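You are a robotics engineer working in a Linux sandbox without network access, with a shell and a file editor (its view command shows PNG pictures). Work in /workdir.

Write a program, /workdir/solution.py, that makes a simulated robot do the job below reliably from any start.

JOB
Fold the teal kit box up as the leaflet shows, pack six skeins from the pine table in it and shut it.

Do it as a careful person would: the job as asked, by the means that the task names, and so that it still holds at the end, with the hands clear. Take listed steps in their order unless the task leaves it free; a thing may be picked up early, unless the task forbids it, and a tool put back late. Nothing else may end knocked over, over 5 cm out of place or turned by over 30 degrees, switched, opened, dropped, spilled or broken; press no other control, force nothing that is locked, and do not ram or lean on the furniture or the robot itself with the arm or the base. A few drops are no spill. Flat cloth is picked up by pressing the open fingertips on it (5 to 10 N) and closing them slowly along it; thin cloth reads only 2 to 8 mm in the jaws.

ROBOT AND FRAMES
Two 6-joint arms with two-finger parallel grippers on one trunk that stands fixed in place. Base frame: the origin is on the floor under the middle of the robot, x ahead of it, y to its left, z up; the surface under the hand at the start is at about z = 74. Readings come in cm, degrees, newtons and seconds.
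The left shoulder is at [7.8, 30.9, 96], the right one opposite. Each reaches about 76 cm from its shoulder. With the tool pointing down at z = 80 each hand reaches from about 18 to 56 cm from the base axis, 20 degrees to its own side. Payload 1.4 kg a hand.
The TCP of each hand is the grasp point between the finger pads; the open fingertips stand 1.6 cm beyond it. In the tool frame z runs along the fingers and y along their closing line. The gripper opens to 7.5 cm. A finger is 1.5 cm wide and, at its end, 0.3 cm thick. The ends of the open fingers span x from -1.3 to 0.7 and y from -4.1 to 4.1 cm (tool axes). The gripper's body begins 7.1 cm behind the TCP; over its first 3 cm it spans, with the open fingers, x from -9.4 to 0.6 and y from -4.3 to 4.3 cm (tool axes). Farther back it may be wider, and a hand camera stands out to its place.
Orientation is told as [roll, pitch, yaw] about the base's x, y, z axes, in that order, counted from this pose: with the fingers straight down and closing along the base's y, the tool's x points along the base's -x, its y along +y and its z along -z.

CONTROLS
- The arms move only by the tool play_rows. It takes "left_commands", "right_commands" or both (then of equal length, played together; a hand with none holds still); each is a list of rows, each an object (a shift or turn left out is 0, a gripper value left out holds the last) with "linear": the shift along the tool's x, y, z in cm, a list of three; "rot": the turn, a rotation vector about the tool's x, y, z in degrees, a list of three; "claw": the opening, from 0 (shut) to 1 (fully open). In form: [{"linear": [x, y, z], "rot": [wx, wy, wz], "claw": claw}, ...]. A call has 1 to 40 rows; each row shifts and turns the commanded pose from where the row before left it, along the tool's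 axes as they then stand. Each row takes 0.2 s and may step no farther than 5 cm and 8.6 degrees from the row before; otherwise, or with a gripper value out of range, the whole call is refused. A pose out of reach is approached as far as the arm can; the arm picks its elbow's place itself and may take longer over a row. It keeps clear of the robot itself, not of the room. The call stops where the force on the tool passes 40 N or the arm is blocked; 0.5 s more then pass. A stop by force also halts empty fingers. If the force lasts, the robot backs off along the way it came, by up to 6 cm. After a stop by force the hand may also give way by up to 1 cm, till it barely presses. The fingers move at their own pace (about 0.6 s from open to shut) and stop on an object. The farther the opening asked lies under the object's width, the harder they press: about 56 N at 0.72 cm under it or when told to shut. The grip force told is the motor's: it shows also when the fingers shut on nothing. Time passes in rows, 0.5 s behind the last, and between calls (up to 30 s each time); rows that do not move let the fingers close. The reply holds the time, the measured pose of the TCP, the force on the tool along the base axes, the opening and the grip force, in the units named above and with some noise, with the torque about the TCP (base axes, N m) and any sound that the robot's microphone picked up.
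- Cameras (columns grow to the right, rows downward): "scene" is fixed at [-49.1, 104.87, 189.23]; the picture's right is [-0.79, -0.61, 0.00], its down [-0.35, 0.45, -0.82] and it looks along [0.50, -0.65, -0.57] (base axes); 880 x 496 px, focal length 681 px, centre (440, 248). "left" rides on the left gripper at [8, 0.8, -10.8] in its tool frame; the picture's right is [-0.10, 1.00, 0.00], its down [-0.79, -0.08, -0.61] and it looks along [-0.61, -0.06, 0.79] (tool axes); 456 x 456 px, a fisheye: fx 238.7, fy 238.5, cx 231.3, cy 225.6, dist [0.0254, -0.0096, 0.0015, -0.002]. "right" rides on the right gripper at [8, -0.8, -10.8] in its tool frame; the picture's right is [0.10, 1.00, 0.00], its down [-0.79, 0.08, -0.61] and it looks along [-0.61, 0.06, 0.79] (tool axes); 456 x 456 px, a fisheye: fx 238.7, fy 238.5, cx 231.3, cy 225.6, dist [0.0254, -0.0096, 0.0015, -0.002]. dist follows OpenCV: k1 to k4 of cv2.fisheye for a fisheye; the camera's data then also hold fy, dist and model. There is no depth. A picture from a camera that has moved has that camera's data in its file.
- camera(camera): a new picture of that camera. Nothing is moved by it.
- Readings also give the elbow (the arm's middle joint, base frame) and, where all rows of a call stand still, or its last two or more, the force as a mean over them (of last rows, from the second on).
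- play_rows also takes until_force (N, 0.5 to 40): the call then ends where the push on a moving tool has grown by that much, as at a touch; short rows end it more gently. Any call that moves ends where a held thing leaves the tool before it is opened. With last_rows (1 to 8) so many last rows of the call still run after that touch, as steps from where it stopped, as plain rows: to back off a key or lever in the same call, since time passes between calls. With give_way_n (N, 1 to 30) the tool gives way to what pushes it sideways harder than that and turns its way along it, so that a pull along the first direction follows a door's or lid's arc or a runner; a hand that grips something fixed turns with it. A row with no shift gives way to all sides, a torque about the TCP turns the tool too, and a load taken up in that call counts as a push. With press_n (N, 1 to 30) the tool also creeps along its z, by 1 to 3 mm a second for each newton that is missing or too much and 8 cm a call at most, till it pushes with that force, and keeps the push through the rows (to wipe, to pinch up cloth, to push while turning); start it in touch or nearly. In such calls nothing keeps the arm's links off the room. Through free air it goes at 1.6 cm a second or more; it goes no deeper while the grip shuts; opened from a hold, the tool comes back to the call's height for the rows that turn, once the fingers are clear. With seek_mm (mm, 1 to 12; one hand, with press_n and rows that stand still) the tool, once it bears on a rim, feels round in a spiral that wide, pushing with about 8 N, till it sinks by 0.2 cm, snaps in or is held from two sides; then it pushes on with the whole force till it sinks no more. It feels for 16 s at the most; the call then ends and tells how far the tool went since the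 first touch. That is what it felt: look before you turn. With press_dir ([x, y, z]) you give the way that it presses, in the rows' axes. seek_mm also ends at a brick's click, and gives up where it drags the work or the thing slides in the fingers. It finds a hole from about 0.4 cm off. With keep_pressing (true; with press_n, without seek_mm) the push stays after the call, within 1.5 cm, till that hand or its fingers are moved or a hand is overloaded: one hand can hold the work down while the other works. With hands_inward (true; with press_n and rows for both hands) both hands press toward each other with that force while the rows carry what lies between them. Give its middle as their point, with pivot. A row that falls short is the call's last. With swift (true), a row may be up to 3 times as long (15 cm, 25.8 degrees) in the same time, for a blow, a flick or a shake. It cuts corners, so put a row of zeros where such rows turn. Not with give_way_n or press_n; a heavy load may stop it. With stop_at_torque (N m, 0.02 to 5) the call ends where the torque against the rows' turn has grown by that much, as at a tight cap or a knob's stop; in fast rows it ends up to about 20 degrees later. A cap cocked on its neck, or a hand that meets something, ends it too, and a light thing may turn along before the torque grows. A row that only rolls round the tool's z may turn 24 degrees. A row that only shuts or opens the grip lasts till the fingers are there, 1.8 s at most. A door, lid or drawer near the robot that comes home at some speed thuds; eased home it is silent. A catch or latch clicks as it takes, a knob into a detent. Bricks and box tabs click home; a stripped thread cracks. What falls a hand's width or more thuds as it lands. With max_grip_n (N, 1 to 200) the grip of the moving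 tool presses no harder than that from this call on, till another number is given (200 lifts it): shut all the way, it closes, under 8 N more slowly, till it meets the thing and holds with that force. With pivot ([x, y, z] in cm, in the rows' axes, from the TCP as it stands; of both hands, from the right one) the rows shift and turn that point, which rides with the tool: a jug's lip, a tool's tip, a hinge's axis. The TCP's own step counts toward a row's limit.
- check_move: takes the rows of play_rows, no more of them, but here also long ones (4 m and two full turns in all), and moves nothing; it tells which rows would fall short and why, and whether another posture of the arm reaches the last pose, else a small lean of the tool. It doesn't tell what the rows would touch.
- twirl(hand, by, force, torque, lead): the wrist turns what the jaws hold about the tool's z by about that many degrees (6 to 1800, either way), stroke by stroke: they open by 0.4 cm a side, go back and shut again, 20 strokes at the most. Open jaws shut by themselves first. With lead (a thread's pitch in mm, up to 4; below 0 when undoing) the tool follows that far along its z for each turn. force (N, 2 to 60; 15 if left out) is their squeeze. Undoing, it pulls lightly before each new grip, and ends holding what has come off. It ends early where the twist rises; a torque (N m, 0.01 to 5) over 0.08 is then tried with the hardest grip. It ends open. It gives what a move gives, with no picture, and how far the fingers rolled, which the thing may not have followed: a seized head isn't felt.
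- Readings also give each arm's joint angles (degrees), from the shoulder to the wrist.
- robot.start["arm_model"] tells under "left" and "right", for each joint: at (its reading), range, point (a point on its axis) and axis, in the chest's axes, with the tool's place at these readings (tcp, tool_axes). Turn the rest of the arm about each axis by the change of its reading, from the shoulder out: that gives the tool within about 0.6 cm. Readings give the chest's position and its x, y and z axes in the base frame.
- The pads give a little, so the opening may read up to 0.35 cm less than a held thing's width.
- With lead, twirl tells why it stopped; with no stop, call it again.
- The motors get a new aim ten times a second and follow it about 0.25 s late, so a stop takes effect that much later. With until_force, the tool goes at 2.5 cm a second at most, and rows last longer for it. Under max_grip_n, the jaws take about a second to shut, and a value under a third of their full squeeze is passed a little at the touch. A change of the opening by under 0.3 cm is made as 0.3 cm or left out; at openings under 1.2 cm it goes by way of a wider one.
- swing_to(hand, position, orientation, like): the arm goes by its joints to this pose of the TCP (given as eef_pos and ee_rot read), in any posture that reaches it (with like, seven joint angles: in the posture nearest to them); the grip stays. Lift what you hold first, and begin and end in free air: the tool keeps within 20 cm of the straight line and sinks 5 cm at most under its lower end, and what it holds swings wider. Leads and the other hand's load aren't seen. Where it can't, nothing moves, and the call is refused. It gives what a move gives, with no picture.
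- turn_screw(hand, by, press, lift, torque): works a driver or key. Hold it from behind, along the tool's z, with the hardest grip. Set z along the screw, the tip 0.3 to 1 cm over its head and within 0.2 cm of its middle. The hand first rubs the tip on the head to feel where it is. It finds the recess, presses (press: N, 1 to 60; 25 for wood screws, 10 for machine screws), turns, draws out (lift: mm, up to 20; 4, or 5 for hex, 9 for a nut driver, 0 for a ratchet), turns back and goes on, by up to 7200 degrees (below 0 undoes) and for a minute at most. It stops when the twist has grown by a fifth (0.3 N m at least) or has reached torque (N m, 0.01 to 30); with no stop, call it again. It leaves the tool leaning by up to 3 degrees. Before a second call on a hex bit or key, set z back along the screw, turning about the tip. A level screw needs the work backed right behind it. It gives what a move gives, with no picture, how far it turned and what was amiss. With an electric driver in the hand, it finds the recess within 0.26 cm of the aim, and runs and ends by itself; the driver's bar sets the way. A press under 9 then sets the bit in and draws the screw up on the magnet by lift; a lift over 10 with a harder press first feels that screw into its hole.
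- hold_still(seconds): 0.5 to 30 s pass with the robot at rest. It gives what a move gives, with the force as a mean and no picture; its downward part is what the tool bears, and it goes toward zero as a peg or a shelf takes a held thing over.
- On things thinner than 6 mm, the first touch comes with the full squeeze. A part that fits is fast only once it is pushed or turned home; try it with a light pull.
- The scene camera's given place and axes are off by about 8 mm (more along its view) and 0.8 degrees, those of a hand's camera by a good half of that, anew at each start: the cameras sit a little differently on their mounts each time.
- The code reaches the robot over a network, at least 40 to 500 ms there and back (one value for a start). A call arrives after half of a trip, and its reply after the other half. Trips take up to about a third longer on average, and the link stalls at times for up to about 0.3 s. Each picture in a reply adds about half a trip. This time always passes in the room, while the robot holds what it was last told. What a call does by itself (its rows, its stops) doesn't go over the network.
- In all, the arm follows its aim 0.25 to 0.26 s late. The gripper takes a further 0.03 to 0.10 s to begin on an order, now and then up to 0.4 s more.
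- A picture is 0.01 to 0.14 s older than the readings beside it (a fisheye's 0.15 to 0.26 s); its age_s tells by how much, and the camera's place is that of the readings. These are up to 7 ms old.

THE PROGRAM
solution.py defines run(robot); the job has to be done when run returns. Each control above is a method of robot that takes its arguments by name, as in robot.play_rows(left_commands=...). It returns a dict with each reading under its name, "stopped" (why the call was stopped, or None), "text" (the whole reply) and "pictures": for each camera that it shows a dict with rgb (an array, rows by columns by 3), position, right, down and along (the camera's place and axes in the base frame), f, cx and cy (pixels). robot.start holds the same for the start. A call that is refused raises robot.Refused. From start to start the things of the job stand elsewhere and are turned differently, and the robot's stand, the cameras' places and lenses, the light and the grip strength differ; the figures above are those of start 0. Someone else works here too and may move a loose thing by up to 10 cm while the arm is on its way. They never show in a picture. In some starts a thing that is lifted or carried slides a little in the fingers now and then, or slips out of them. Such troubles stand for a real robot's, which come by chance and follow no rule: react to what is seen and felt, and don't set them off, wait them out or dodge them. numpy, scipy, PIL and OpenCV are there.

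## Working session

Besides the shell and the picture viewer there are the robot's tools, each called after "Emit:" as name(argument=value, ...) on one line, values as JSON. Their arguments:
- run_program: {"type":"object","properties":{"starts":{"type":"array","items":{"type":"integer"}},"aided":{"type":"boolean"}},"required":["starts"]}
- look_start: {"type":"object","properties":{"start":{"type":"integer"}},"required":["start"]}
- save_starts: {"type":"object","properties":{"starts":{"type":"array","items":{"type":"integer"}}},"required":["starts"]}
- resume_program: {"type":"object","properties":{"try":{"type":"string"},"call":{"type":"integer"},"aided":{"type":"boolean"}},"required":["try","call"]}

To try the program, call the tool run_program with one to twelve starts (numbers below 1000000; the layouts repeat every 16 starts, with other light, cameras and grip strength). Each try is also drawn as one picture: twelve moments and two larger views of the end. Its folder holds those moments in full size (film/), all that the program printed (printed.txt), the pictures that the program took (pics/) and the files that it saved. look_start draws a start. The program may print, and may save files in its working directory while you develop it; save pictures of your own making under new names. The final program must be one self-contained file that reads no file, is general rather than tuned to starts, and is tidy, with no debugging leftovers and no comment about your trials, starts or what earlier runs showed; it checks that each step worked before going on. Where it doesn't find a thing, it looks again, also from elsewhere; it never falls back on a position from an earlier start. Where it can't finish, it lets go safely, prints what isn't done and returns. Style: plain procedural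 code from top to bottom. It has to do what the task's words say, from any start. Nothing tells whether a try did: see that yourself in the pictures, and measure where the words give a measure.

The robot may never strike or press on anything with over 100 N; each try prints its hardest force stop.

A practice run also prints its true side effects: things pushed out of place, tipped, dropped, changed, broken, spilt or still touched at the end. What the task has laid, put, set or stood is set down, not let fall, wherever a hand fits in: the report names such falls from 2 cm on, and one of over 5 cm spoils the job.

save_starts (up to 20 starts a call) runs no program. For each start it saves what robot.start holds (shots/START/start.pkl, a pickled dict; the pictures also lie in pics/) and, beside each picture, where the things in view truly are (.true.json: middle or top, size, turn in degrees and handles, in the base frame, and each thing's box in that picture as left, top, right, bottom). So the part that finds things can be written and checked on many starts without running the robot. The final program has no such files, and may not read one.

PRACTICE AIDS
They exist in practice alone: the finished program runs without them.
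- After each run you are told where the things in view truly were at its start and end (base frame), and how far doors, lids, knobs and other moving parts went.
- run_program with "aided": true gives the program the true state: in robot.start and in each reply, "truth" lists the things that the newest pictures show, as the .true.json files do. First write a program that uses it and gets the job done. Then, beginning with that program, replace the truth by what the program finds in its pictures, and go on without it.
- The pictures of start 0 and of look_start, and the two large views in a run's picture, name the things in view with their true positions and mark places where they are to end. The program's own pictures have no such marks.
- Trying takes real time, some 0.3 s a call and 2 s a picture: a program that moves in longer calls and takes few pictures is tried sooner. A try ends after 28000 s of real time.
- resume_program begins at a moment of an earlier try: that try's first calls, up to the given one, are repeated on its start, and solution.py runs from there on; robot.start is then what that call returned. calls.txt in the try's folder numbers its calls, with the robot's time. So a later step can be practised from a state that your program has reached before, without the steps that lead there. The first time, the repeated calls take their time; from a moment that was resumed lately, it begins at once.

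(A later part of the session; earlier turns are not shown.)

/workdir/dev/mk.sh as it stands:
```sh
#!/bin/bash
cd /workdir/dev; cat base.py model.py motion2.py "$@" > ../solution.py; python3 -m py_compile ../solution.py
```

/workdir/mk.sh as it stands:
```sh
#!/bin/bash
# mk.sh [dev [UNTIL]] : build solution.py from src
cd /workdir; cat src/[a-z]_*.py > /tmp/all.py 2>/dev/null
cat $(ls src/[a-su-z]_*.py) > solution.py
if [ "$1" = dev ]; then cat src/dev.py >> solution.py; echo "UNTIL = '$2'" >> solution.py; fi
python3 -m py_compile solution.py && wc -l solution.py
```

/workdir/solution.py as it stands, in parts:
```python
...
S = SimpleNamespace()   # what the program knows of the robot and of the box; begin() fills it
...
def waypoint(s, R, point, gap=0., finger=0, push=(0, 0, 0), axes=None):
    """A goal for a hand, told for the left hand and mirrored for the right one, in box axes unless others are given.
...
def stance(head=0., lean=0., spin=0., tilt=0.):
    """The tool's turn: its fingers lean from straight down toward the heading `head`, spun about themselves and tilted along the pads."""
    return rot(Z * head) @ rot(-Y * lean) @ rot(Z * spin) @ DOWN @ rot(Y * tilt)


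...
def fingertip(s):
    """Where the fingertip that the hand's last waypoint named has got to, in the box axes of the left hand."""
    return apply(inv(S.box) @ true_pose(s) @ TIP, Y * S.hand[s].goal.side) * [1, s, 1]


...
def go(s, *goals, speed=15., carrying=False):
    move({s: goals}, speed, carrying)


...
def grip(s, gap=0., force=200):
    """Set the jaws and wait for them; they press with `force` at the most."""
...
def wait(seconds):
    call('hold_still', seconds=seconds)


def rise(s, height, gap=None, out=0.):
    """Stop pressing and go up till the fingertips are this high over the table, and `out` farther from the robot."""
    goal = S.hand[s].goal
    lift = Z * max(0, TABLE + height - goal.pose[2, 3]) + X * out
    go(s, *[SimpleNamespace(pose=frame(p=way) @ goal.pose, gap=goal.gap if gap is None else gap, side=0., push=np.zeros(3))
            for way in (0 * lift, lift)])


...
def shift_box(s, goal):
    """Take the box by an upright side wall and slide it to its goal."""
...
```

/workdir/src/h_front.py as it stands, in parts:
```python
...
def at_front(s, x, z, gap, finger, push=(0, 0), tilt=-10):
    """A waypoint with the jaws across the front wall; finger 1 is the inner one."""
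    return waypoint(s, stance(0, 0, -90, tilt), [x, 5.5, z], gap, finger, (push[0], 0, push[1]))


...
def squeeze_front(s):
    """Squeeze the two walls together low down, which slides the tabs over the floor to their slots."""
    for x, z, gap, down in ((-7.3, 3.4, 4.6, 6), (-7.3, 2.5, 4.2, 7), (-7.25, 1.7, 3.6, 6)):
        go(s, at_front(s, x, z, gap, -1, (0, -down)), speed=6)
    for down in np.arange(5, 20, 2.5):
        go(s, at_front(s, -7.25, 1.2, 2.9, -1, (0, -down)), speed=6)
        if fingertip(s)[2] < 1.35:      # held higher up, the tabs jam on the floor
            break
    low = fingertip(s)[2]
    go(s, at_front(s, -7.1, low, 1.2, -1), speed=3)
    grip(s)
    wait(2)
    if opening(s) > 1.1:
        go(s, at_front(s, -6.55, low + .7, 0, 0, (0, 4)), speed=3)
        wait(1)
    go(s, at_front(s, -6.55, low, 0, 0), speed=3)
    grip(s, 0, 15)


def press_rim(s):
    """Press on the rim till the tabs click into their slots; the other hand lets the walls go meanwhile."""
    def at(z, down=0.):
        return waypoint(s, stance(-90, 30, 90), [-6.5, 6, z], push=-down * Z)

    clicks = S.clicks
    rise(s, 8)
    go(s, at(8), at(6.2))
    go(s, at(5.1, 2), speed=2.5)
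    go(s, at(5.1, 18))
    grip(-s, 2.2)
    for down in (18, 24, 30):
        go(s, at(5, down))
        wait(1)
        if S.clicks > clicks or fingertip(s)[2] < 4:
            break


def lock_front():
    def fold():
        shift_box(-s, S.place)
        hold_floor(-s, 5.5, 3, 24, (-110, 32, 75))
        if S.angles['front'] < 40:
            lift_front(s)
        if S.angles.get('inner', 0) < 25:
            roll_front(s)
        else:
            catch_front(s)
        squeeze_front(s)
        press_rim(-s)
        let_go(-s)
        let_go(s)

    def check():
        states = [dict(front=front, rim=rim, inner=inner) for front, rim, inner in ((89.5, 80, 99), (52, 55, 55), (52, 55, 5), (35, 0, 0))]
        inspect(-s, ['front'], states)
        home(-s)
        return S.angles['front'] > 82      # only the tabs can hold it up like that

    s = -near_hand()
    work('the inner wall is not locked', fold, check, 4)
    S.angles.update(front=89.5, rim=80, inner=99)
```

```bash
cd /workdir && grep -h "heard" runs/08[235]_*/log.txt | sort | uniq -c; cat src/d_motion.py | sed -n 1,196p; sed -n 1,60p src/f_space.py
```

```text
     34    TEXT ['heard: click, click']
# ------------------------------------------------------------------ moving the hands

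STIFF = np.array([80., 80, 80, 10, 10, 10])         # of the joints, in N m for each radian
DRAG = np.array([.2, .68, .42, .28, .32, .3])       # how far friction keeps a moving joint behind its command
PLAY = np.array([.16, .11, .05, .04, .08, .06])     # how far a link trails its motor
SAG = np.array([0, -.2, .17, -.13, 0, 0])           # what the arm's weight adds to the lag
OPEN = 7.5


def waypoint(s, R, point, gap=0., finger=0, push=(0, 0, 0), axes=None):
    """A goal for a hand, told for the left hand and mirrored for the right one, in box axes unless others are given.

    The tool is turned as R with its jaws gap apart. The fingertip on the side `finger` of the tool's y (0: the point between
    the tips) is at `point`, and is to press with the force `push` on what it meets there.
    """
    axes, mirror, side = S.box if axes is None else axes, np.array([1, s, 1]), s * finger * gap / 2
    pose = axes @ frame(R * np.outer(mirror, mirror), mirror * point) @ frame(p=-Y * side)
    return SimpleNamespace(pose=pose, gap=gap, side=side, push=axes[:3, :3] @ (mirror * push))


def stance(head=0., lean=0., spin=0., tilt=0.):
    """The tool's turn: its fingers lean from straight down toward the heading `head`, spun about themselves and tilted along the pads."""
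    return rot(Z * head) @ rot(-Y * lean) @ rot(Z * spin) @ DOWN @ rot(Y * tilt)


def between(a, b, share):
    return SimpleNamespace(pose=blend(a.pose, b.pose, share), gap=a.gap + (b.gap - a.gap) * share,
                           side=a.side + (b.side - a.side) * share, push=a.push + (b.push - a.push) * share)


def true_joints(s, reply=None, hand=None):
    hand = hand or S.hand[s]
    return joints_for(s, read_pose(reply or S.reply, s)) + hand.offset - PLAY * np.clip(hand.way, -1, 1)


def true_pose(s):
    return frame(p=S.hand[s].shift) @ chain(s, true_joints(s))[0]


def fingertip(s):
    """Where the fingertip that the hand's last waypoint named has got to, in the box axes of the left hand."""
    return apply(inv(S.box) @ true_pose(s) @ TIP, Y * S.hand[s].goal.side) * [1, s, 1]


def opening(s):
    return S.reply[HAND[s] + '_opening']


def joints_at(s, pose):
    """The true joint angles for a pose of the fingertips; at the end of a joint's range, their place counts before their turn."""
    def miss(q):
        D = inv(goal) @ chain(s, q)[0] @ TIP
        return np.r_[D[:3, 3], rotvec(D[:3, :3]) / 50]

    goal = frame(p=-S.hand[s].shift) @ pose
    low, high = (S.arm[s].range + [1.5, -1.5]).T + S.hand[s].offset
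    free = joints_for(s, goal @ inv(TIP))
    within = np.clip(free, low + .01, high - .01)
    return free if np.all(free == within) else least_squares(miss, within, bounds=(low, high), xtol=1e-4, max_nfev=12).x


def command_for(s, goal):
    """The pose to command for a waypoint, with allowance for the arm's errors, its friction and its give under the push."""
    hand, q = S.hand[s], joints_at(s, goal.pose)
    hand.way = np.clip(hand.way + 3 * (q - hand.joints) / DRAG, np.minimum(hand.way, -1), np.maximum(hand.way, 1))
    hand.joints = q
    _, points, axes = chain(s, q)
    torque = np.cross(axes, apply(goal.pose, Y * goal.side) - hand.shift - points) @ goal.push / 100
    motor = q - hand.offset + SAG + DRAG * hand.way + PLAY * np.clip(hand.way, -1, 1) + np.degrees(torque / STIFF)
    return chain(s, np.clip(motor, *(S.arm[s].range + [.5, -.5]).T))[0]


def start_afresh(s):
    """Go on from where the hand is measured to be."""
    hand = S.hand[s]
    hand.sent, hand.joints = read_pose(S.reply, s), true_joints(s)
    hand.goal = SimpleNamespace(pose=true_pose(s) @ TIP, gap=hand.goal.gap, side=0., push=np.zeros(3))


def call(control, **arguments):
    S.reply = getattr(S.robot, control)(**arguments)
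    S.clicks += S.reply['text'].count('click')
    return S.reply


def play(paths, carrying=False):
    """Run the hands through their lists of waypoints, which are equally long, with a row or more for each."""
    while min(map(len, paths.values())):
        rows, reached, before = {s: [] for s in paths}, [], {s: S.hand[s].goal for s in HAND}
        for k, goals in enumerate(zip(*paths.values())):
            if len(reached) > 34:
                break
            commands = {s: command_for(s, goal) for s, goal in zip(paths, goals)}
            steps = {s: inv(S.hand[s].sent) @ commands[s] for s in paths}
            count = 1 + int(max(max(np.linalg.norm(rotvec(D[:3, :3])) / 8.4, np.linalg.norm(D[:3, 3]) / 4.8) for D in steps.values()))
            for s, goal in zip(paths, goals):
                for n in range(count):
                    D = inv(blend(np.eye(4), steps[s], n / count)) @ blend(np.eye(4), steps[s], (n + 1) / count)
                    rows[s].append({'linear': D[:3, 3].tolist(), 'rot': rotvec(D[:3, :3]).tolist(), 'claw': min(goal.gap / OPEN, 1.)})
                S.hand[s].sent, S.hand[s].goal = commands[s], goal
            reached += [k + 1] * count
        reply = call('play_rows', **{HAND[s] + '_commands': rows[s] for s in paths})
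        stop, done = reply['stopped'] or '', reached[-1]
        for s in HAND:
            if stop or HAND[s] + ' hand out of reach' in reply['text']:
                start_afresh(s)
        if 'held thing' in stop and not carrying:
            # Card that the jaws only brush counts as a held thing, so both hands take up their ways again.
            done = reached[int(stop.split('row ')[1].split()[0]) - 1] - 1
            paths = {s: paths.get(s) or [before[s]] * max(map(len, paths.values())) for s in HAND}
        elif stop or 'hand out of reach' in reply['text']:
            raise Mishap(stop or 'a hand fell short')
        paths = {s: path[done:] for s, path in paths.items()}


def move(routes, speed=15., carrying=False):
    """Move hands in straight lines through equally many waypoints, at up to `speed` cm a second."""
    paths, last = {s: [] for s in routes}, [S.hand[s].goal for s in routes]
    for goals in zip(*routes.values()):
        count = 1 + int(max(max(np.linalg.norm(a.pose[:3, 3] - b.pose[:3, 3]) / (.2 * speed), abs(a.gap - b.gap) / 2.5,
                                np.linalg.norm(rotvec(a.pose[:3, :3].T @ b.pose[:3, :3])) / min(7.5, .8 * speed),
                                np.linalg.norm(a.push - b.push) / 5) for a, b in zip(last, goals)))
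        for s, a, b in zip(routes, last, goals):
            paths[s] += [between(a, b, (n + 1) / count) for n in range(count)]
        last = goals
    play(paths, carrying)


def go(s, *goals, speed=15., carrying=False):
    move({s: goals}, speed, carrying)


def travel(s, goal, speed=25., carrying=False):
    """Move through free air in a straight line, turning the wrist the way round that its joints allow."""
    start = S.hand[s].goal
    first, last = joints_at(s, start.pose), joints_at(s, goal.pose)
    route = [between(start, goal, share) for share in (1 / 3, 2 / 3)]
    for k, step in enumerate(route):
        step.pose[:3, :3] = chain(s, first + (last - first) * (k + 1) / 3)[0][:3, :3]
    go(s, *route, goal, goal, speed=speed, carrying=carrying)


def settle(s, tolerance=.15):
    """Bring a free hand closer to its waypoint than friction has left it."""
    hand = S.hand[s]
    for _ in range(3):
        if np.linalg.norm((true_pose(s) @ TIP - hand.goal.pose)[:3, 3]) < tolerance:
            return
        miss = hand.joints - true_joints(s)
        give = joints_for(s, hand.sent) - joints_for(s, read_pose(S.reply, s)) - SAG
        hand.way = np.where(np.abs(miss) > .08, np.sign(miss) * np.clip(np.sign(miss) * give / DRAG, 1, 3), hand.way)
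        play({s: [hand.goal]})


def grip(s, gap=0., force=200):
    """Set the jaws and wait for them; they press with `force` at the most."""
    goal = S.hand[s].goal
    S.hand[s].goal = SimpleNamespace(**{**vars(goal), 'gap': gap})
    if call('play_rows', **{HAND[s] + '_commands': [{'claw': gap / OPEN}]}, max_grip_n=force)['stopped']:
        goals = {side: [S.hand[side].goal] for side in HAND}
        for side in HAND:
            start_afresh(side)
        move(goals)


def wait(seconds):
    call('hold_still', seconds=seconds)


def rise(s, height, gap=None, out=0.):
    """Stop pressing and go up till the fingertips are this high over the table, and `out` farther from the robot."""
    goal = S.hand[s].goal
    lift = Z * max(0, TABLE + height - goal.pose[2, 3]) + X * out
    go(s, *[SimpleNamespace(pose=frame(p=way) @ goal.pose, gap=goal.gap if gap is None else gap, side=0., push=np.zeros(3))
            for way in (0 * lift, lift)])


def sink(s, height):
    """Go straight down till the fingertips are this high over the table, or something holds the hand up."""
    goal = S.hand[s].goal
    for drop in np.arange(goal.pose[2, 3] - TABLE - height, 0, -.7)[::-1]:
        go(s, SimpleNamespace(**{**vars(goal), 'pose': frame(p=-drop * Z) @ goal.pose}), speed=5)
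        if (true_pose(s) @ TIP - S.hand[s].goal.pose)[2, 3] > .8:
            return


MIDDLE = on_table(39, 0)


def home(s):
    travel(s, waypoint(s, stance(-90, 0, 60), [-7, 27, 19], OPEN, axes=MIDDLE))
    sent = S.hand[s].sent       # rows are steps, and one that fell a little short isn't told; this sets the command outright
    call('swing_to', hand=HAND[s], position=sent[:3, 3].tolist(),
         orientation=Rotation.from_matrix(sent[:3, :3] @ DOWN).as_euler('xyz', degrees=True).tolist())


# ------------------------------------------------------------------ trying and trying again

def back_off():
    """Let go gently, take the hands straight up and then aside; a hand that can't get past the robot's body first goes farther out."""
    for s in HAND:
        with suppress(Mishap):
            if holds_skein(s):
                sink(s, 1.4)
        with suppress(Mishap):
            rise(s, 0, min(OPEN, opening(s) + 1.2))
    for s in sorted(HAND, key=lambda s: -S.hand[s].goal.pose[2, 3]):
        height = np.clip(S.hand[s].goal.pose[2, 3] - TABLE + 8, 17, 24)
        for out in (0, 0, 4, 4):
            with suppress(Mishap):
                rise(s, height, out=out)
                home(s)
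                break


def let_go(s, height=10, gap=None):
    rise(s, height, gap)
    home(s)


def work(what, action, check, tries=3):
    """Do a step till its check, which looks at the outcome, finds it done."""
    for _ in range(tries):
        try:
            action()
        except Mishap:
            back_off()
        if check():
            return
    raise GiveUp(what)


# ------------------------------------------------------------------ skeins

SKEIN_GRIP = 14


def holds_skein(s):
    return S.hand[s].goal.gap == 0 and opening(s) > 2


def over_skein(s, place, height, gap, lean=None, turn=0.):
    """The waypoint that has the jaws round a skein at `place` if height is 0; a hand that leans far also turns outward."""
    lean = lean_at(s, place) if lean is None else lean
    out, far = (place - S.arm[s].point[0]) * [1, s, 0], np.clip((lean - 20) / 12, 0, 1)
    R = rot(Z * (turn + np.degrees(np.arctan2(out[1], out[0])) * far))
    return waypoint(s, R @ stance(0, lean), place * [1, s, 1] + R @ [.35 - .5 * far * height, 0, 1.3 + height], gap, axes=np.eye(4))


def lean_at(s, place):
    """Near the robot the hand stands upright, to keep its camera off the robot's body; far out it leans as much as it must."""
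    lean = np.clip(2.5 * (place[0] - 27), -6, 20)
    while lean < 48 and joints_for(s, over_skein(s, place, 0, 0, lean).pose @ inv(TIP))[2] < STRAIGHTEST + 14:
        lean += 2
    return lean
```

```bash
cd /workdir && python3 - <<'E'
p='src/h_front.py'; t=open(p).read()
a=t.index('def press_rim'); b=t.index('def lock_front')
t=t[:a]+'''def press_rim(s):
    """Press on the rim, at one spot after another, till the tabs click into their slots; the other hand lets the walls go meanwhile."""
    def at(z, down=0.):
        return waypoint(s, stance(-90, 30, 90), [x, 6, z], push=-down * Z)

    for x, hardest in ((-6.2, 24), (-5.9, 24), (-6.3, 30)):
        grip(-s, 0, 15)
        rise(s, 8)
        go(s, at(8), at(6.2))
        go(s, at(5.1, 2), speed=2.5)
        go(s, at(5.1, 18))
        grip(-s, 2.2)
        for down in (18, hardest):
            if fingertip(s)[2] > 4.4:
                go(s, at(5, down))
                wait(1)
            if S.clicks:
                return


'''+t[b:]
t=t.replace('''    go(s, at_front(s, -6.55, low, 0, 0), speed=3)
    grip(s, 0, 15)
''','''    go(s, at_front(s, -6.55, low, 0, 0), speed=3)
''')
t=t.replace('''    def fold():
        shift_box(-s, S.place)
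''','''    def fold():
        S.clicks = 0
        shift_box(-s, S.place)
''')
t=t.replace("return S.angles['front'] > 82      # only the tabs can hold it up like that","return S.clicks > 0 and S.angles['front'] > 82")
open(p,'w').write(t)
E
./mk.sh dev one; sed -i 's/for x, hardest in ((-6.2, 24), (-5.9, 24)/for x, hardest in ((-6.5, 24), (-6.1, 24)/' solution.py; grep -n "for x, hardest" solution.py
```

```text
1894 solution.py
1280:    for x, hardest in ((-6.5, 24), (-6.1, 24), (-6.3, 30)):
```

Emit:
resume_program(try="085_start49", call=251, aided=true)

```text
start 49: the program ran to its end; ended at 485 s after 45 calls; force stops 0; side effects: none; picture: runs/086_start49/film.png
truly, at the start (base frame, cm): teal kit box middle [37.3, -3.4, 74.1], turned -81.0 degrees; skein middle [36.5, 20.0, 75.3], turned -168.0 degrees; teal kit box inside top [37.4, -3.4, 74.3], turned -81.0 degrees; skein middle [45.1, 20.4, 75.3], turned -124.0 degrees; skein middle [57.9, 20.7, 75.3], turned -76.0 degrees; skein middle [52.0, -22.5, 75.3], turned 23.0 degrees; skein middle [36.9, -27.2, 75.3], turned -85.0 degrees; skein middle [44.2, -25.5, 75.3], turned -23.0 degrees; leaf pair middle [32.5, 47.2, 79.5], turned 0.0 degrees; leaf pair middle [32.5, 42.0, 79.5], turned 0.0 degrees; teal kit box right side middle [39.1, -15.3, 74.1], turned to 0.0 degrees (shut 90.0, open 0.0); teal kit box right front ear middle [29.7, -16.7, 74.1], turned to -0.0 degrees (shut 90.0, open 0.0); leaf pair middle [32.5, 52.4, 79.5], turned 0.0 degrees; leaf pair middle [32.5, 36.8, 79.5], turned 0.0 degrees; leaf stand middle [32.5, 47.2, 75.5], turned -90.0 degrees; leaf pair middle [32.5, 57.6, 79.5], turned 0.0 degrees
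truly, at the end (base frame, cm): teal kit box middle [40.4, -0.2, 74.2], turned -90.0 degrees; skein middle [29.5, 23.9, 75.3], turned -170.0 degrees; teal kit box inside top [40.6, -0.2, 74.3], turned -90.0 degrees; skein middle [37.0, 23.9, 75.3], turned -124.0 degrees; skein middle [43.8, 23.8, 75.3], turned -76.0 degrees; skein middle [52.0, -22.5, 75.3], turned 23.0 degrees; skein middle [36.9, -27.2, 75.3], turned -85.0 degrees; skein middle [44.2, -25.5, 75.3], turned -23.0 degrees; leaf pair middle [32.5, 36.8, 79.5], turned 0.0 degrees; leaf pair middle [32.5, 42.0, 79.5], turned 0.0 degrees; leaf pair middle [32.5, 47.2, 79.5], turned 0.0 degrees; teal kit box right side middle [40.4, -9.8, 76.5], turned to 90.1 degrees (shut 90.0, open 0.0); teal kit box left side middle [40.4, 9.5, 76.5], turned to 90.1 degrees (shut 90.0, open 0.0); teal kit box right front ear middle [33.8, -6.9, 76.5], turned to 89.6 degrees (shut 90.0, open 0.0); teal kit box left front ear middle [33.8, 6.5, 76.5], turned to 89.6 degrees (shut 90.0, open 0.0); leaf stand middle [32.5, 47.2, 75.5], turned -90.0 degrees
truly, parts that move: teal kit box right side turns from 90 (shut) to 0 (open) degrees: 0 at the start, 0 to 160.6 on the way, 90.1 at the end; teal kit box right front ear turns from 90 (shut) to 0 (open) degrees: -0 at the start, -77.9 to 151.1 on the way, 89.6 at the end; teal kit box right back ear turns from 90 (shut) to 0 (open) degrees: 0 at the start, -77.8 to 0 on the way, -43.6 at the end; teal kit box front wall turns from 90 (shut) to 0 (open) degrees: -0 at the start, -0 to 90.6 on the way, 89.4 at the end; teal kit box wall top turns from 90 (shut) to 0 (open) degrees: -0 at the start, -0 to 98.2 on the way, 89.3 at the end; teal kit box left side turns from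 90 (shut) to 0 (open) degrees: 0 at the start, 0 to 160 on the way, 90.1 at the end; teal kit box left front ear turns from 90 (shut) to 0 (open) degrees: -0 at the start, -76 to 150.1 on the way, 89.6 at the end; teal kit box left back ear turns from 90 (shut) to 0 (open) degrees: 0 at the start, -75.9 to 0.1 on the way, -42.2 at the end
```

```bash
cd /workdir && r=$(ls -d runs/* | tail -1); echo $r; awk '/squeeze_front/{p=1} p' $r/log.txt | cut -c1-200 | tail -45
```

```text
runs/086_start49
271 squeeze_front:1260<fold L -7.31,5.47,3.30 e-0.0,-0.1,-0.1 F-0,0,-5 o4.6 | rim=98 inner=14
272 squeeze_front:1260<fold L -7.19,5.44,2.21 e0.1,-0.1,-0.3 F-1,0,-5 o4.2 | inner=30
273 squeeze_front:1260<fold L -7.11,5.42,1.36 e0.1,-0.1,-0.3 F-1,0,-4 o3.6 | feL=90 inner=45 rim=97
274 squeeze_front:1262<fold L -6.99,5.39,1.21 e0.3,-0.1,0.0 F-1,-0,-6 o2.9 | inner=52 rim=98
275 squeeze_front:1266<fold L -6.70,5.41,1.24 e0.4,-0.1,0.0 F-1,-0,-0 o1.8 | box 40.5,-0.3,74.2,0.0,1.0 inner=81 front=89 rim=84
276 grip:598<squeeze_front:1267 L -7.05,5.52,1.16 e0.1,0.0,-0.0 F-1,0,2 o0.9 | box 40.5,-0.3,74.1,0.0,0.0 inner=109 front=90 rim=71
277 wait:606<squeeze_front:1268 L -7.09,5.47,1.18 e0.0,-0.0,-0.0 F-1,0,2 o0.9 R 5.40,3.17,-0.37 e-0.1,0.2,-0.3 F-0,0,-23 o0.0 | 
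278 squeeze_front:1272<fold L -6.49,5.47,1.19 e0.1,-0.0,-0.0 F-1,-0,1 o0.9 | 
279 grip:598<press_rim:1281 L -6.47,5.49,1.19 e0.1,-0.0,-0.0 F-1,-0,1 o0.9 | 
280 rise:613<press_rim:1282 R 5.63,2.90,8.08 e0.1,-0.1,0.1 F-0,-0,-1 o0.0 | box 40.4,-0.3,74.2,0.0,0.0 inner=108 rim=72
281 press_rim:1283<fold R -6.62,6.12,6.31 e-0.1,0.1,0.1 F-0,-1,-2 o0.0 | box 40.4,-0.3,74.2,0.0,1.0 feR=90
282 press_rim:1284<fold R -6.85,6.40,5.03 e-0.4,0.4,-0.1 F0,-1,-2 o0.0 | 
283 press_rim:1285<fold R -6.88,6.62,4.77 e-0.4,0.6,-0.3 F0,-1,-17 o0.0 | box 40.4,-0.2,74.2,0.0,1.0 inner=106 rim=74
284 grip:598<press_rim:1286 L -6.71,5.54,1.18 e-0.2,0.0,-0.0 F-0,0,1 o2.2 | box 40.4,-0.2,74.2,0.0,0.0 inner=90 rim=89
   TEXT ['heard: click, click']
285 press_rim:1289<fold R -6.84,6.58,4.61 e-0.3,0.6,-0.4 F0,-0,-17 o0.0 | 
286 wait:606<press_rim:1290 L -6.70,5.53,1.19 e-0.2,0.0,-0.0 F-0,0,1 o2.2 R -6.83,6.58,4.61 e-0.3,0.6,-0.4 F0,-0,-17 o0.0 | inner=90
287 rise:613<let_go:861 R -6.44,6.15,10.01 e0.1,0.2,0.0 F-0,0,0 o0.0 | 
288 travel:579<home:630 R -8.86,26.70,19.26 e-0.2,0.2,0.3 F0,-0,0 o7.5 | 
290 rise:613<let_go:861 L -6.68,5.48,10.05 e-0.1,-0.0,0.0 F-0,0,2 o2.2 | 
291 travel:579<home:630 L -8.11,27.45,18.99 e0.0,-0.0,-0.0 F0,0,1 o7.5 | 
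293 travel:579<inspect:792 R -0.08,8.03,17.92 e-0.0,0.0,-0.1 F-0,-0,1 o7.5 | 
   LOOK#2 R inspect:793<check True 40.3,-0.2,0.3 true 40.4,-0.2,74.2,0.0,0.0 front=88.5(89.4) fit 168/0.85/0.01/0.13
295 travel:579<home:630 R -8.48,26.99,18.92 e-0.0,0.2,-0.1 F0,-0,1 o7.5 | 
MARK lock_front call 296 time 484.8 | sR=89 beR=-44 feR=90 sL=90 beL=-42 feL=90 front=90 inner=90 rim=89
FINISHED
```

```bash
cd /workdir && ./mk.sh dev one; sed -i 's/for x, hardest in ((-6.2, 24), (-5.9, 24)/for x, hardest in ((-7.2, 24), (-5.9, 24)/' solution.py
```

```text
1894 solution.py
```

Emit:
resume_program(try="085_start49", call=251, aided=true)

```text
start 49: the program ran to its end; ended at 498 s after 55 calls; force stops 0; side effects: none; picture: runs/087_start49/film.png
truly, at the start (base frame, cm): teal kit box middle [37.3, -3.4, 74.1], turned -81.0 degrees; skein middle [36.5, 20.0, 75.3], turned -168.0 degrees; teal kit box inside top [37.4, -3.4, 74.3], turned -81.0 degrees; skein middle [45.1, 20.4, 75.3], turned -124.0 degrees; skein middle [57.9, 20.7, 75.3], turned -76.0 degrees; skein middle [52.0, -22.5, 75.3], turned 23.0 degrees; skein middle [36.9, -27.2, 75.3], turned -85.0 degrees; skein middle [44.2, -25.5, 75.3], turned -23.0 degrees; leaf pair middle [32.5, 47.2, 79.5], turned 0.0 degrees; leaf pair middle [32.5, 42.0, 79.5], turned 0.0 degrees; teal kit box right side middle [39.1, -15.3, 74.1], turned to 0.0 degrees (shut 90.0, open 0.0); teal kit box right front ear middle [29.7, -16.7, 74.1], turned to -0.0 degrees (shut 90.0, open 0.0); leaf pair middle [32.5, 52.4, 79.5], turned 0.0 degrees; leaf pair middle [32.5, 36.8, 79.5], turned 0.0 degrees; leaf stand middle [32.5, 47.2, 75.5], turned -90.0 degrees; leaf pair middle [32.5, 57.6, 79.5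], turned 0.0 degrees
truly, at the end (base frame, cm): teal kit box middle [40.3, -0.2, 74.2], turned -90.0 degrees; skein middle [29.5, 23.9, 75.3], turned -170.0 degrees; teal kit box inside top [40.4, -0.2, 74.3], turned -90.0 degrees; skein middle [37.0, 23.9, 75.3], turned -124.0 degrees; skein middle [43.8, 23.8, 75.3], turned -76.0 degrees; skein middle [52.0, -22.5, 75.3], turned 23.0 degrees; skein middle [36.9, -27.2, 75.3], turned -85.0 degrees; skein middle [44.2, -25.5, 75.3], turned -23.0 degrees; leaf pair middle [32.5, 36.8, 79.5], turned 0.0 degrees; leaf pair middle [32.5, 42.0, 79.5], turned 0.0 degrees; teal kit box right side middle [40.3, -9.9, 76.5], turned to 90.1 degrees (shut 90.0, open 0.0); leaf pair middle [32.5, 47.2, 79.5], turned 0.0 degrees; teal kit box left side middle [40.2, 9.4, 76.5], turned to 90.1 degrees (shut 90.0, open 0.0); teal kit box right front ear middle [33.7, -7.0, 76.5], turned to 89.6 degrees (shut 90.0, open 0.0); teal kit box left front ear middle [33.7, 6.5, 76.5], turned to 89.6 degrees (shut 90.0, open 0.0); leaf stand middle [32.5, 47.2, 75.5], turned -90.0 degrees
truly, parts that move: teal kit box right side turns from 90 (shut) to 0 (open) degrees: 0 at the start, 0 to 90.1 on the way, 90.1 at the end; teal kit box right front ear turns from 90 (shut) to 0 (open) degrees: -0 at the start, -0 to 89.6 on the way, 89.6 at the end; teal kit box left side turns from 90 (shut) to 0 (open) degrees: 90 at the start, 89.9 to 90.1 on the way, 90.1 at the end; teal kit box left front ear turns from 90 (shut) to 0 (open) degrees: 87.6 at the start, 87.6 to 90.8 on the way, 89.6 at the end; teal kit box right back ear turns from 90 (shut) to 0 (open) degrees: -43.6 at the start, -43.6 to -43.6 on the way, -43.6 at the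 end; teal kit box back wall turns from 90 (shut) to 0 (open) degrees: -0.1 at the start, -0.6 to 0.2 on the way, -0.6 at the end; teal kit box lid turns from 90 (shut) to 0 (open) degrees: 0 at the start, 0 to 0 on the way, 0 at the end; teal kit box left back ear turns from 90 (shut) to 0 (open) degrees: -42.2 at the start, -42.2 to -42.2 on the way, -42.2 at the end
```

```bash
cd /workdir && r=$(ls -d runs/* | tail -1); echo $r; awk '/press_rim/{p=1} p' $r/log.txt | cut -c1-200 | tail -45;  ./mk.sh dev one; sed -i 's/for x, hardest in ((-6.2, 24), (-5.9, 24)/for x, hardest in ((-5.5, 24), (-6.2, 24)/' solution.py
```

```text
runs/087_start49
279 grip:598<press_rim:1281 L -6.44,5.55,1.09 e0.1,0.0,-0.0 F-1,-0,1 o0.9 | 
280 rise:613<press_rim:1282 R 5.76,2.85,8.09 e0.3,-0.2,0.1 F-0,-0,-1 o0.0 | box 40.5,-0.3,74.3,0.0,1.0 inner=108 rim=72
281 press_rim:1283<fold R -7.29,6.07,6.29 e-0.1,0.1,0.1 F-0,-0,-1 o0.0 | box 40.3,-0.3,74.2,0.0,1.0 feR=90
282 press_rim:1284<fold R -7.58,6.38,5.00 e-0.4,0.4,-0.1 F0,-1,-2 o0.0 | 
283 press_rim:1285<fold R -7.62,6.56,4.72 e-0.4,0.6,-0.4 F0,-0,-17 o0.0 | 
284 grip:598<press_rim:1286 L -6.72,5.60,1.10 e-0.2,0.1,0.0 F-0,-0,1 o2.2 | box 40.3,-0.3,74.2,0.0,0.0 rim=70
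285 press_rim:1289<fold R -7.61,6.55,4.72 e-0.4,0.5,-0.3 F0,-0,-17 o0.0 | 
286 wait:606<press_rim:1290 L -6.71,5.59,1.11 e-0.2,0.1,0.0 F-0,-0,1 o2.2 R -7.61,6.54,4.72 e-0.4,0.5,-0.3 F0,-0,-17 o0.0 | 
287 press_rim:1289<fold R -7.67,6.58,4.58 e-0.5,0.6,-0.4 F0,-0,-23 o0.0 | 
288 wait:606<press_rim:1290 L -6.70,5.58,1.12 e-0.2,0.1,0.0 F-0,-0,1 o2.2 R -7.75,6.59,4.59 e-0.6,0.6,-0.4 F0,0,-22 o0.0 | box 40.3,-0.2,74.2,0.0,0.0 
289 grip:598<press_rim:1281 L -6.66,5.56,1.15 e-0.1,0.1,0.1 F-0,-0,1 o0.9 | inner=109 rim=71
290 rise:613<press_rim:1282 R -7.25,6.01,8.03 e-0.0,0.0,0.0 F-0,1,1 o0.0 | 
291 press_rim:1283<fold R -5.93,6.09,6.19 e-0.0,0.1,-0.0 F-0,0,1 o0.0 | 
292 press_rim:1284<fold R -6.27,6.30,5.04 e-0.4,0.3,-0.1 F0,-0,-2 o0.0 | 
293 press_rim:1285<fold R -6.32,6.49,4.77 e-0.4,0.5,-0.3 F0,-1,-18 o0.0 | box 40.3,-0.2,74.2,0.0,1.0 inner=108 rim=72
294 grip:598<press_rim:1286 L -6.73,5.49,1.16 e-0.2,-0.0,0.1 F-0,-0,1 o2.2 | box 40.3,-0.2,74.2,0.0,0.0 inner=92 rim=87
   TEXT ['heard: click, click']
295 press_rim:1289<fold R -6.26,6.52,4.57 e-0.4,0.5,-0.4 F-0,-0,-17 o0.0 | inner=91 rim=88
296 wait:606<press_rim:1290 L -6.73,5.49,1.16 e-0.2,-0.0,0.1 F-0,-0,1 o2.2 R -6.27,6.52,4.57 e-0.4,0.5,-0.4 F-0,-0,-17 o0.0 | 
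297 rise:613<let_go:861 R -5.57,6.05,10.24 e0.3,0.1,0.2 F-0,-1,-2 o0.0 | 
298 travel:579<home:630 R -8.68,26.63,19.06 e-0.0,0.1,0.1 F0,-0,2 o7.5 | 
300 rise:613<let_go:861 L -6.68,5.60,10.07 e-0.1,0.1,0.1 F-0,-0,2 o2.2 | 
301 travel:579<home:630 L -8.04,27.41,19.07 e0.1,-0.0,0.1 F-0,0,0 o7.5 | 
303 travel:579<inspect:792 R -0.03,8.05,17.91 e0.0,0.0,-0.1 F-0,-0,0 o7.5 | 
   LOOK#2 R inspect:793<check True 40.2,-0.2,0.4 true 40.3,-0.2,74.2,0.0,0.0 front=88.5(89.4) fit 168/0.85/0.01/0.13
305 travel:579<home:630 R -8.49,26.81,18.96 e-0.1,0.1,-0.0 F0,-0,1 o7.5 | 
MARK lock_front call 306 time 497.6 | sR=89 beR=-44 feR=90 sL=90 beL=-42 feL=90 front=90 inner=91 rim=88
FINISHED
1894 solution.py
```

Emit:
resume_program(try="085_start49", call=251, aided=true)

```text
start 49: the program ran to its end; ended at 485 s after 45 calls; force stops 0; side effects: none; picture: runs/088_start49/film.png
truly, at the start (base frame, cm): teal kit box middle [37.3, -3.4, 74.1], turned -81.0 degrees; skein middle [36.5, 20.0, 75.3], turned -168.0 degrees; teal kit box inside top [37.4, -3.4, 74.3], turned -81.0 degrees; skein middle [45.1, 20.4, 75.3], turned -124.0 degrees; skein middle [57.9, 20.7, 75.3], turned -76.0 degrees; skein middle [52.0, -22.5, 75.3], turned 23.0 degrees; skein middle [36.9, -27.2, 75.3], turned -85.0 degrees; skein middle [44.2, -25.5, 75.3], turned -23.0 degrees; leaf pair middle [32.5, 47.2, 79.5], turned 0.0 degrees; leaf pair middle [32.5, 42.0, 79.5], turned 0.0 degrees; teal kit box right side middle [39.1, -15.3, 74.1], turned to 0.0 degrees (shut 90.0, open 0.0); teal kit box right front ear middle [29.7, -16.7, 74.1], turned to -0.0 degrees (shut 90.0, open 0.0); leaf pair middle [32.5, 52.4, 79.5], turned 0.0 degrees; leaf pair middle [32.5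, 36.8, 79.5], turned 0.0 degrees; leaf stand middle [32.5, 47.2, 75.5], turned -90.0 degrees; leaf pair middle [32.5, 57.6, 79.5], turned 0.0 degrees
truly, at the end (base frame, cm): teal kit box middle [40.2, -0.2, 74.2], turned -90.0 degrees; skein middle [29.5, 23.9, 75.3], turned -170.0 degrees; teal kit box inside top [40.4, -0.2, 74.3], turned -90.0 degrees; skein middle [37.0, 23.9, 75.3], turned -124.0 degrees; skein middle [43.8, 23.8, 75.3], turned -76.0 degrees; skein middle [52.0, -22.5, 75.3], turned 23.0 degrees; skein middle [36.9, -27.2, 75.3], turned -85.0 degrees; skein middle [44.2, -25.5, 75.3], turned -23.0 degrees; leaf pair middle [32.5, 36.8, 79.5], turned 0.0 degrees; leaf pair middle [32.5, 42.0, 79.5], turned 0.0 degrees; teal kit box right side middle [40.2, -9.8, 76.5], turned to 90.1 degrees (shut 90.0, open 0.0); leaf pair middle [32.5, 47.2, 79.5], turned 0.0 degrees; teal kit box left side middle [40.2, 9.5, 76.5], turned to 90.1 degrees (shut 90.0, open 0.0); teal kit box right front ear middle [33.6, -6.9, 76.5], turned to 89.6 degrees (shut 90.0, open 0.0); teal kit box left front ear middle [33.6, 6.5, 76.5], turned to 89.6 degrees (shut 90.0, open 0.0); leaf stand middle [32.5, 47.2, 75.5], turned -90.0 degrees
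truly, parts that move: teal kit box right side turns from 90 (shut) to 0 (open) degrees: 0 at the start, 0 to 90.1 on the way, 90.1 at the end; teal kit box right front ear turns from 90 (shut) to 0 (open) degrees: -0 at the start, -0 to 89.6 on the way, 89.6 at the end; teal kit box left side turns from 90 (shut) to 0 (open) degrees: 90 at the start, 89.9 to 90.1 on the way, 90.1 at the end; teal kit box left front ear turns from 90 (shut) to 0 (open) degrees: 87.6 at the start, 87.6 to 90.7 on the way, 89.6 at the end; teal kit box right back ear turns from 90 (shut) to 0 (open) degrees: -43.6 at the start, -43.6 to -43.6 on the way, -43.6 at the end; teal kit box back wall turns from 90 (shut) to 0 (open) degrees: -0.1 at the start, -0.5 to 1 on the way, -0.5 at the end; teal kit box lid turns from 90 (shut) to 0 (open) degrees: 0 at the start, 0 to 0 on the way, -0 at the end; teal kit box left back ear turns from 90 (shut) to 0 (open) degrees: -42.2 at the start, -42.2 to -42.2 on the way, -42.2 at the end
```

```bash
cd /workdir && r=$(ls -d runs/* | tail -1); echo $r; awk '/press_rim/{p=1} p' $r/log.txt | cut -c1-200 | tail -45
```

```text
runs/088_start49
279 grip:598<press_rim:1281 L -6.49,5.48,1.22 e0.1,-0.0,-0.0 F-1,-0,1 o0.9 | 
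280 rise:613<press_rim:1282 R 5.73,2.88,8.08 e0.2,-0.1,0.1 F0,-1,-2 o0.0 | box 40.3,-0.3,74.2,0.0,0.0 rim=72
281 press_rim:1283<fold R -5.61,6.14,6.24 e-0.1,0.1,0.0 F-0,-1,-1 o0.0 | box 40.3,-0.2,74.2,0.0,0.0 feR=90 inner=108
282 press_rim:1284<fold R -5.91,6.41,4.91 e-0.4,0.4,-0.2 F0,-1,-2 o0.0 | box 40.2,-0.2,74.2,0.0,0.0 
283 press_rim:1285<fold R -5.97,6.59,4.60 e-0.5,0.6,-0.5 F0,-0,-17 o0.0 | inner=106 rim=75
284 grip:598<press_rim:1286 L -6.80,5.53,1.20 e-0.2,0.0,-0.0 F-0,0,1 o2.2 | inner=90 rim=89
   TEXT ['heard: click, click']
285 press_rim:1289<fold R -5.94,6.60,4.40 e-0.4,0.6,-0.6 F-0,0,-16 o0.0 | inner=88 rim=91
286 wait:606<press_rim:1290 L -6.79,5.52,1.21 e-0.2,0.0,-0.0 F-0,0,1 o2.2 R -5.94,6.60,4.40 e-0.4,0.6,-0.6 F-0,0,-16 o0.0 | 
287 rise:613<let_go:861 R -5.45,6.02,10.09 e0.1,0.0,0.1 F-0,1,1 o0.0 | 
288 travel:579<home:630 R -8.82,26.68,19.31 e-0.2,0.1,0.3 F0,0,-1 o7.5 | 
290 rise:613<let_go:861 L -6.67,5.46,10.02 e-0.1,-0.0,0.0 F-0,0,1 o2.2 | 
291 travel:579<home:630 L -8.07,27.45,19.02 e0.0,-0.0,0.0 F-0,-0,1 o7.5 | 
293 travel:579<inspect:792 R -0.02,8.02,17.97 e0.1,0.0,-0.0 F0,-0,-1 o7.5 | 
   LOOK#2 R inspect:793<check True 40.1,-0.2,0.4 true 40.2,-0.2,74.2,0.0,0.0 front=88.5(89.4) fit 170/0.85/0.01/0.13
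295 travel:579<home:630 R -8.25,26.92,19.04 e0.0,0.2,0.0 F-0,-0,1 o7.5 | 
MARK lock_front call 296 time 485.0 | sR=89 beR=-44 feR=90 sL=90 beL=-42 feL=90 front=90 inner=88 rim=91
FINISHED
```

```bash
cd /workdir && sed -i 's/for x, hardest in ((-6.2, 24), (-5.9, 24), (-6.3, 30))/for x, hardest in ((-6.1, 24), (-5.7, 24), (-6.3, 30))/' src/h_front.py && sed -n 22,222p src/f_space.py
```

```text
    home(s)


def work(what, action, check, tries=3):
    """Do a step till its check, which looks at the outcome, finds it done."""
    for _ in range(tries):
        try:
            action()
        except Mishap:
            back_off()
        if check():
            return
    raise GiveUp(what)


# ------------------------------------------------------------------ skeins

SKEIN_GRIP = 14


def holds_skein(s):
    return S.hand[s].goal.gap == 0 and opening(s) > 2


def over_skein(s, place, height, gap, lean=None, turn=0.):
    """The waypoint that has the jaws round a skein at `place` if height is 0; a hand that leans far also turns outward."""
    lean = lean_at(s, place) if lean is None else lean
    out, far = (place - S.arm[s].point[0]) * [1, s, 0], np.clip((lean - 20) / 12, 0, 1)
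    R = rot(Z * (turn + np.degrees(np.arctan2(out[1], out[0])) * far))
    return waypoint(s, R @ stance(0, lean), place * [1, s, 1] + R @ [.35 - .5 * far * height, 0, 1.3 + height], gap, axes=np.eye(4))


def lean_at(s, place):
    """Near the robot the hand stands upright, to keep its camera off the robot's body; far out it leans as much as it must."""
    lean = np.clip(2.5 * (place[0] - 27), -6, 20)
    while lean < 48 and joints_for(s, over_skein(s, place, 0, 0, lean).pose @ inv(TIP))[2] < STRAIGHTEST + 14:
        lean += 2
    return lean


def best_grasp(s, place, others):
    """The gap, lean and turn with which the fingers best keep clear of the card and of the other skeins."""
    def drawback(grasp):
        pose = over_skein(s, place, 0, *grasp).pose
        fingers = apply(pose, [(x, side * y, -up) for up in np.arange(0, 6, .5) for x in np.linspace(.7, -.7 - .9 * up, 6)
                               for y in np.linspace(SKEIN_RADIUS, grasp[0] / 2 + .3 + .28 * up, 4) for side in (1, -1)])
        clear = [np.maximum(np.linalg.norm((fingers - p)[:, :2], axis=1) - SKEIN_RADIUS, fingers[:, 2] - p[2] - SKEIN_HEIGHT).min() for p in others]
        clear.append(card.query(fingers)[0].min() - .3)
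        q = joints_for(s, pose @ inv(TIP)) - S.hand[s].offset
        return max(0, .6 - min(clear)) + .002 * abs(grasp[2]) + .1 * (OPEN - grasp[0]) + .05 * np.abs(q - np.clip(q, *S.arm[s].range.T)).sum()

    frames, lean = panel_frames(S.angles), lean_at(s, place)
    card = KDTree(apply(S.box, np.concatenate([placed(frames, part.panel, part.point) for part in (EDGES, FACES)])))
    return min([(gap, lean * cosd(turn), turn) for gap in (OPEN, 6.6, 5.8) for turn in range(-90, 91, 15)], key=drawback)


def grasp_skein(s, place, others):
    """Grasp a skein and lift it over the others; gives the hand's lean."""
    gap, lean, turn = best_grasp(s, place, others)
    travel(s, over_skein(s, place, 7, gap, lean, turn))
    go(s, over_skein(s, place, 3, gap, lean, turn), speed=8)
    settle(s, .3)
    go(s, over_skein(s, place, 0, gap, lean, turn), speed=8)
    grip(s, 0, SKEIN_GRIP)
    if not holds_skein(s):
        raise Mishap('no skein in the jaws')
    go(s, over_skein(s, place, 3.3, 0, lean, turn), speed=10, carrying=True)
    return lean


def take_skein(s, place):
    """Look from close by at the skein that was seen at this place on the table, and pick it up."""
    travel(s, over_skein(s, place, 7, OPEN))
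    seen = sorted(loose_skeins(*picture(s)), key=lambda p: np.linalg.norm(p - place))
    if not seen or np.linalg.norm(seen[0] - place) > 2.5:
        raise Mishap('the skein is not where it was')
    return grasp_skein(s, seen[0], seen[1:] + [p for p in S.skeins if np.linalg.norm(p - place) > 3])


def release_skein(s, gap):
    if not holds_skein(s):
        raise Mishap('the skein has slipped')
    grip(s, gap)
    rise(s, 9)


# ------------------------------------------------------------------ making room

def working_place():
    """A place straight before the robot where the blank is clear of other things and leaves a strip of table on its left."""
    def drawback(y):
        box = on_table(40, y)
        around = on_map(S.room, apply(box, EDGES.point[EDGES.point[:, 0] > 0])).min()
        strip = on_map(S.room, apply(box, [(x, 24, 0) for x in range(-10, 9, 2)])).min()
        return 3 * max(0, 3 - around) + max(0, 3.2 - strip) + .03 * abs(y)

    return on_table(40, min(np.arange(-5, 7.1, .5), key=drawback))


def first_side():
    """The side wall that is handier to fold where the blank lies."""
    return min(HAND, key=lambda s: abs(apply(S.box, Y * 15 * s)[0] - 38) + 2 * s)


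def hindrance(points, goal):
    """By how much skeins at these points would be in the way of the blank as it goes to its goal, or of the hands there."""
    swept = np.concatenate([apply(blend(S.box, goal, share), EDGES.point[::2]) for share in np.linspace(0, 1, 6)])
    clear = np.linalg.norm(points[:, None, :2] - swept[:, :2], axis=2).min(1)
    x, y, _ = apply(inv(goal), points).T
    lanes = np.interp(x, [-16, -10, 6, 12], [21, 23, 23, 20]) - np.abs(y)
    x, y, _ = apply(inv(S.box), points).T
    first_lane = np.minimum(np.interp(x, [-8, -4, 6, 11], [0, 22.5, 22.5, 0]) - np.abs(y), y * first_side())
    return sum(np.maximum(0, v) for v in (3.6 - clear, lanes, first_lane, 18.5 - np.abs(points[:, 1])))


def parking_spot(s, others, goal):
    """The best free spot on a hand's side for a skein."""
    spots = np.array([(x, s * y, TABLE) for x in np.arange(25, 56, .5) for y in np.arange(16, 38, .5)])
    spacing = np.linalg.norm(spots[:, None] - np.array(others), axis=2).min(1)
    cost = (hindrance(spots, goal) + np.maximum(0, .6 - np.minimum(.6, (np.abs(apply(inv(goal), spots)[:, 1]) - 23)))
            + 3 * np.maximum(0, 3.2 - on_map(S.room, spots)) + np.maximum(0, 2.5 - on_map(S.room, spots + 6 * X))
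            + 3 * np.maximum(0, 6.6 - spacing) + .02 * np.abs(spots[:, 0] - 30) + .01 * np.abs(spots[:, 1]))
    return spots[cost.argmin()]


def make_room(goal):
    """Set aside the skeins that are in the way or hard to reach, the nearest first."""
    def troublesome(place):
        return hindrance(place[None], goal)[0] > .6 or place[0] > 57

    def side_of(place):
        return 1 if apply(inv(S.box), place)[1] > 0 else -1

    def clear():
        for k, place in enumerate(S.skeins):
            if troublesome(place):
                s = side_of(place)
                take_skein(s, place)
                S.skeins[k] = parking_spot(s, S.skeins[:k] + S.skeins[k + 1:], goal)
                go(s, over_skein(s, S.skeins[k], 3.6, 0), carrying=True)
                go(s, over_skein(s, S.skeins[k], -.05, 0), speed=6, carrying=True)
                release_skein(s, OPEN)
                home(s)

    def check():
        S.skeins = find_skeins(6)
        return not any(map(troublesome, S.skeins))

    if not check():
        work('the skeins could not be set aside', clear, check, 6)


def apart(a, b, shift, turn):
    """Whether two places of the box differ by more than this shift or this turn."""
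    return np.linalg.norm((a - b)[:2, 3]) > shift or abs(heading_of(inv(a) @ b)) > turn


def confirm_place(s):
    """Look from where a hand hovers; a box that is no longer where the step was planned for ends the try."""
    planned = S.box
    if look(s) and apart(S.box, planned, 1.3, 4):
        raise Mishap('the box has been moved')
    S.box = planned


def folded(s, rests, least):
    """Look at creases that should have come to rest at these angles; tells whether the first of them is beyond `least`."""
    inspect(s, list(rests), (rests, {}))
    home(s)
    return S.angles[next(iter(rests))] > least


def bring(s, slide, goal):
    """Slide the box till it is seen to be at its goal."""
    def check():
        inspect(s)
        home(s)
        return not apart(S.box, goal, 1.2, 3)

    if apart(S.box, goal, 1.2, 3):
        work('the box could not be slid into place', slide, check)


def shift_box(s, goal):
    """Take the box by an upright side wall and slide it to its goal."""
    def at_wall(height, gap, box=None):
        return waypoint(s, stance(0, np.clip(2.5 * (S.box[0, 3] - 28), 0, 10)), [1, 9.7, height], gap, axes=box)

    def slide():
        travel(s, at_wall(10, 4.5))
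        confirm_place(s)
        go(s, at_wall(3.1, 4.5), speed=10)
        go(s, at_wall(3.1, .8), speed=5)
        grip(s, 0, 25)
        go(s, at_wall(3.1, 0, goal), speed=6)
        S.box = goal
        let_go(s, 10, 3)

    bring(s, slide, goal)
```

```bash
cd /workdir && grep -h -B1 "held thing\|slipped" runs/07[2-9]*/log.txt runs/08*/log.txt | grep -v "^--" | awk '/TEXT|BACKOFF/{print prev; next} {prev=$2}' | sed 's/:[0-9]*//g' | sort | uniq -c; for r in runs/08[235]_*; do grep -E "lay_in|clear:|clear<" $r/log.txt | grep -v "rise\|grip\|home\|travel" | awk -v r=$r '{for(i=1;i<=NF;i++) if ($i ~ /^o[0-9]/) {o=substr($i,2)+0; if (o<min||min=="") min=o; if (o>max) max=o}} END{printf "%s:%s-%s ", substr(r,15), min, max}'; done; echo; grep -E "INSIDE" runs/085_start58/log.txt | cut -c1-250; grep -h "BACKOFF" runs/08[235]*/log.txt | sort | uniq -c
```

```text
      1 lower<tuck_flap
      2 nip_wing<with_front_held
      1 press_tabs<fold
      4 squeeze_front<fold
      1 tip_box<work
18:4.6-4.7 19:4.6-4.7 20:4.6-4.7 21:4.6-4.7 22:4.7-4.7 23:4.6-4.7 24:4.6-4.7 25:4.6-4.7 26:4.6-4.7 27:4.6-4.7 29:4.6-4.7 30:4.6-4.7 13:4.6-4.7 17:4.6-4.7 28:4.6-4.7 31:4.6-4.7 32:4.6-4.7 35:4.6-4.7 36:4.7-4.7 38:4.6-4.7 41:4.6-4.7 44:4.6-4.7 47:- 48:4.6-4.7 47:4.6-4.7 49:4.7-4.7 50:4.7-4.7 51:4.7-4.7 52:4.6-4.7 53:4.6-4.7 54:4.6-4.7 55:4.6-4.7 56:4.6-4.7 57:4.6-4.7 58:4.6-4.7 59:4.6-4.7 
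   INSIDE true
   INSIDE 3.1,5.6,-0.2 true 2.7,5.7,0.2,0.0
   INSIDE 3.0,-5.6,-0.3 3.0,5.9,-0.2 true 2.8,5.7,0.2,0.0 2.7,-5.7,0.2,0.0
   INSIDE 3.0,5.7,-0.0 2.8,-0.2,0.1 2.8,-6.1,0.1 true 2.8,5.7,0.2,0.0 2.7,-6.1,0.2,0.0 2.6,-0.2,0.2,0.0
   INSIDE -2.4,5.5,0.1 3.0,5.6,0.1 2.8,-0.3,0.2 2.8,-6.2,0.2 true 2.8,5.7,0.2,0.0 2.6,-6.1,0.2,0.0 2.6,-0.2,0.2,0.0 -2.6,5.6,0.2,0.0
   INSIDE -2.3,-5.7,-0.2 -2.6,5.7,-0.1 2.9,-5.9,-0.1 2.8,0.0,-0.1 2.9,5.9,-0.1 true -2.6,-5.7,0.2,0.0 2.8,5.7,0.2,0.0 2.6,-6.1,0.2,0.0 2.6,-0.2,0.2,0.0 -2.6,5.6,0.2,0.0
   INSIDE -2.4,-5.9,-0.1 -2.0,-0.0,0.2 -2.5,5.6,-0.0 3.0,-6.0,-0.1 3.1,-0.0,-0.1 2.9,5.9,-0.1 true -2.7,-5.8,0.2,0.0 -2.0,0.1,0.6,11.0 2.8,5.7,0.2,0.0 2.6,-6.0,0.2,0.0 2.8,-0.1,0.2,0.0 -2.6,5.7,0.2,0.0
      9    BACKOFF Mishap('no skein in the jaws')
      3    BACKOFF Mishap('the front wall is not in the jaws')
      2    BACKOFF Mishap('the skein is not where it was')
```

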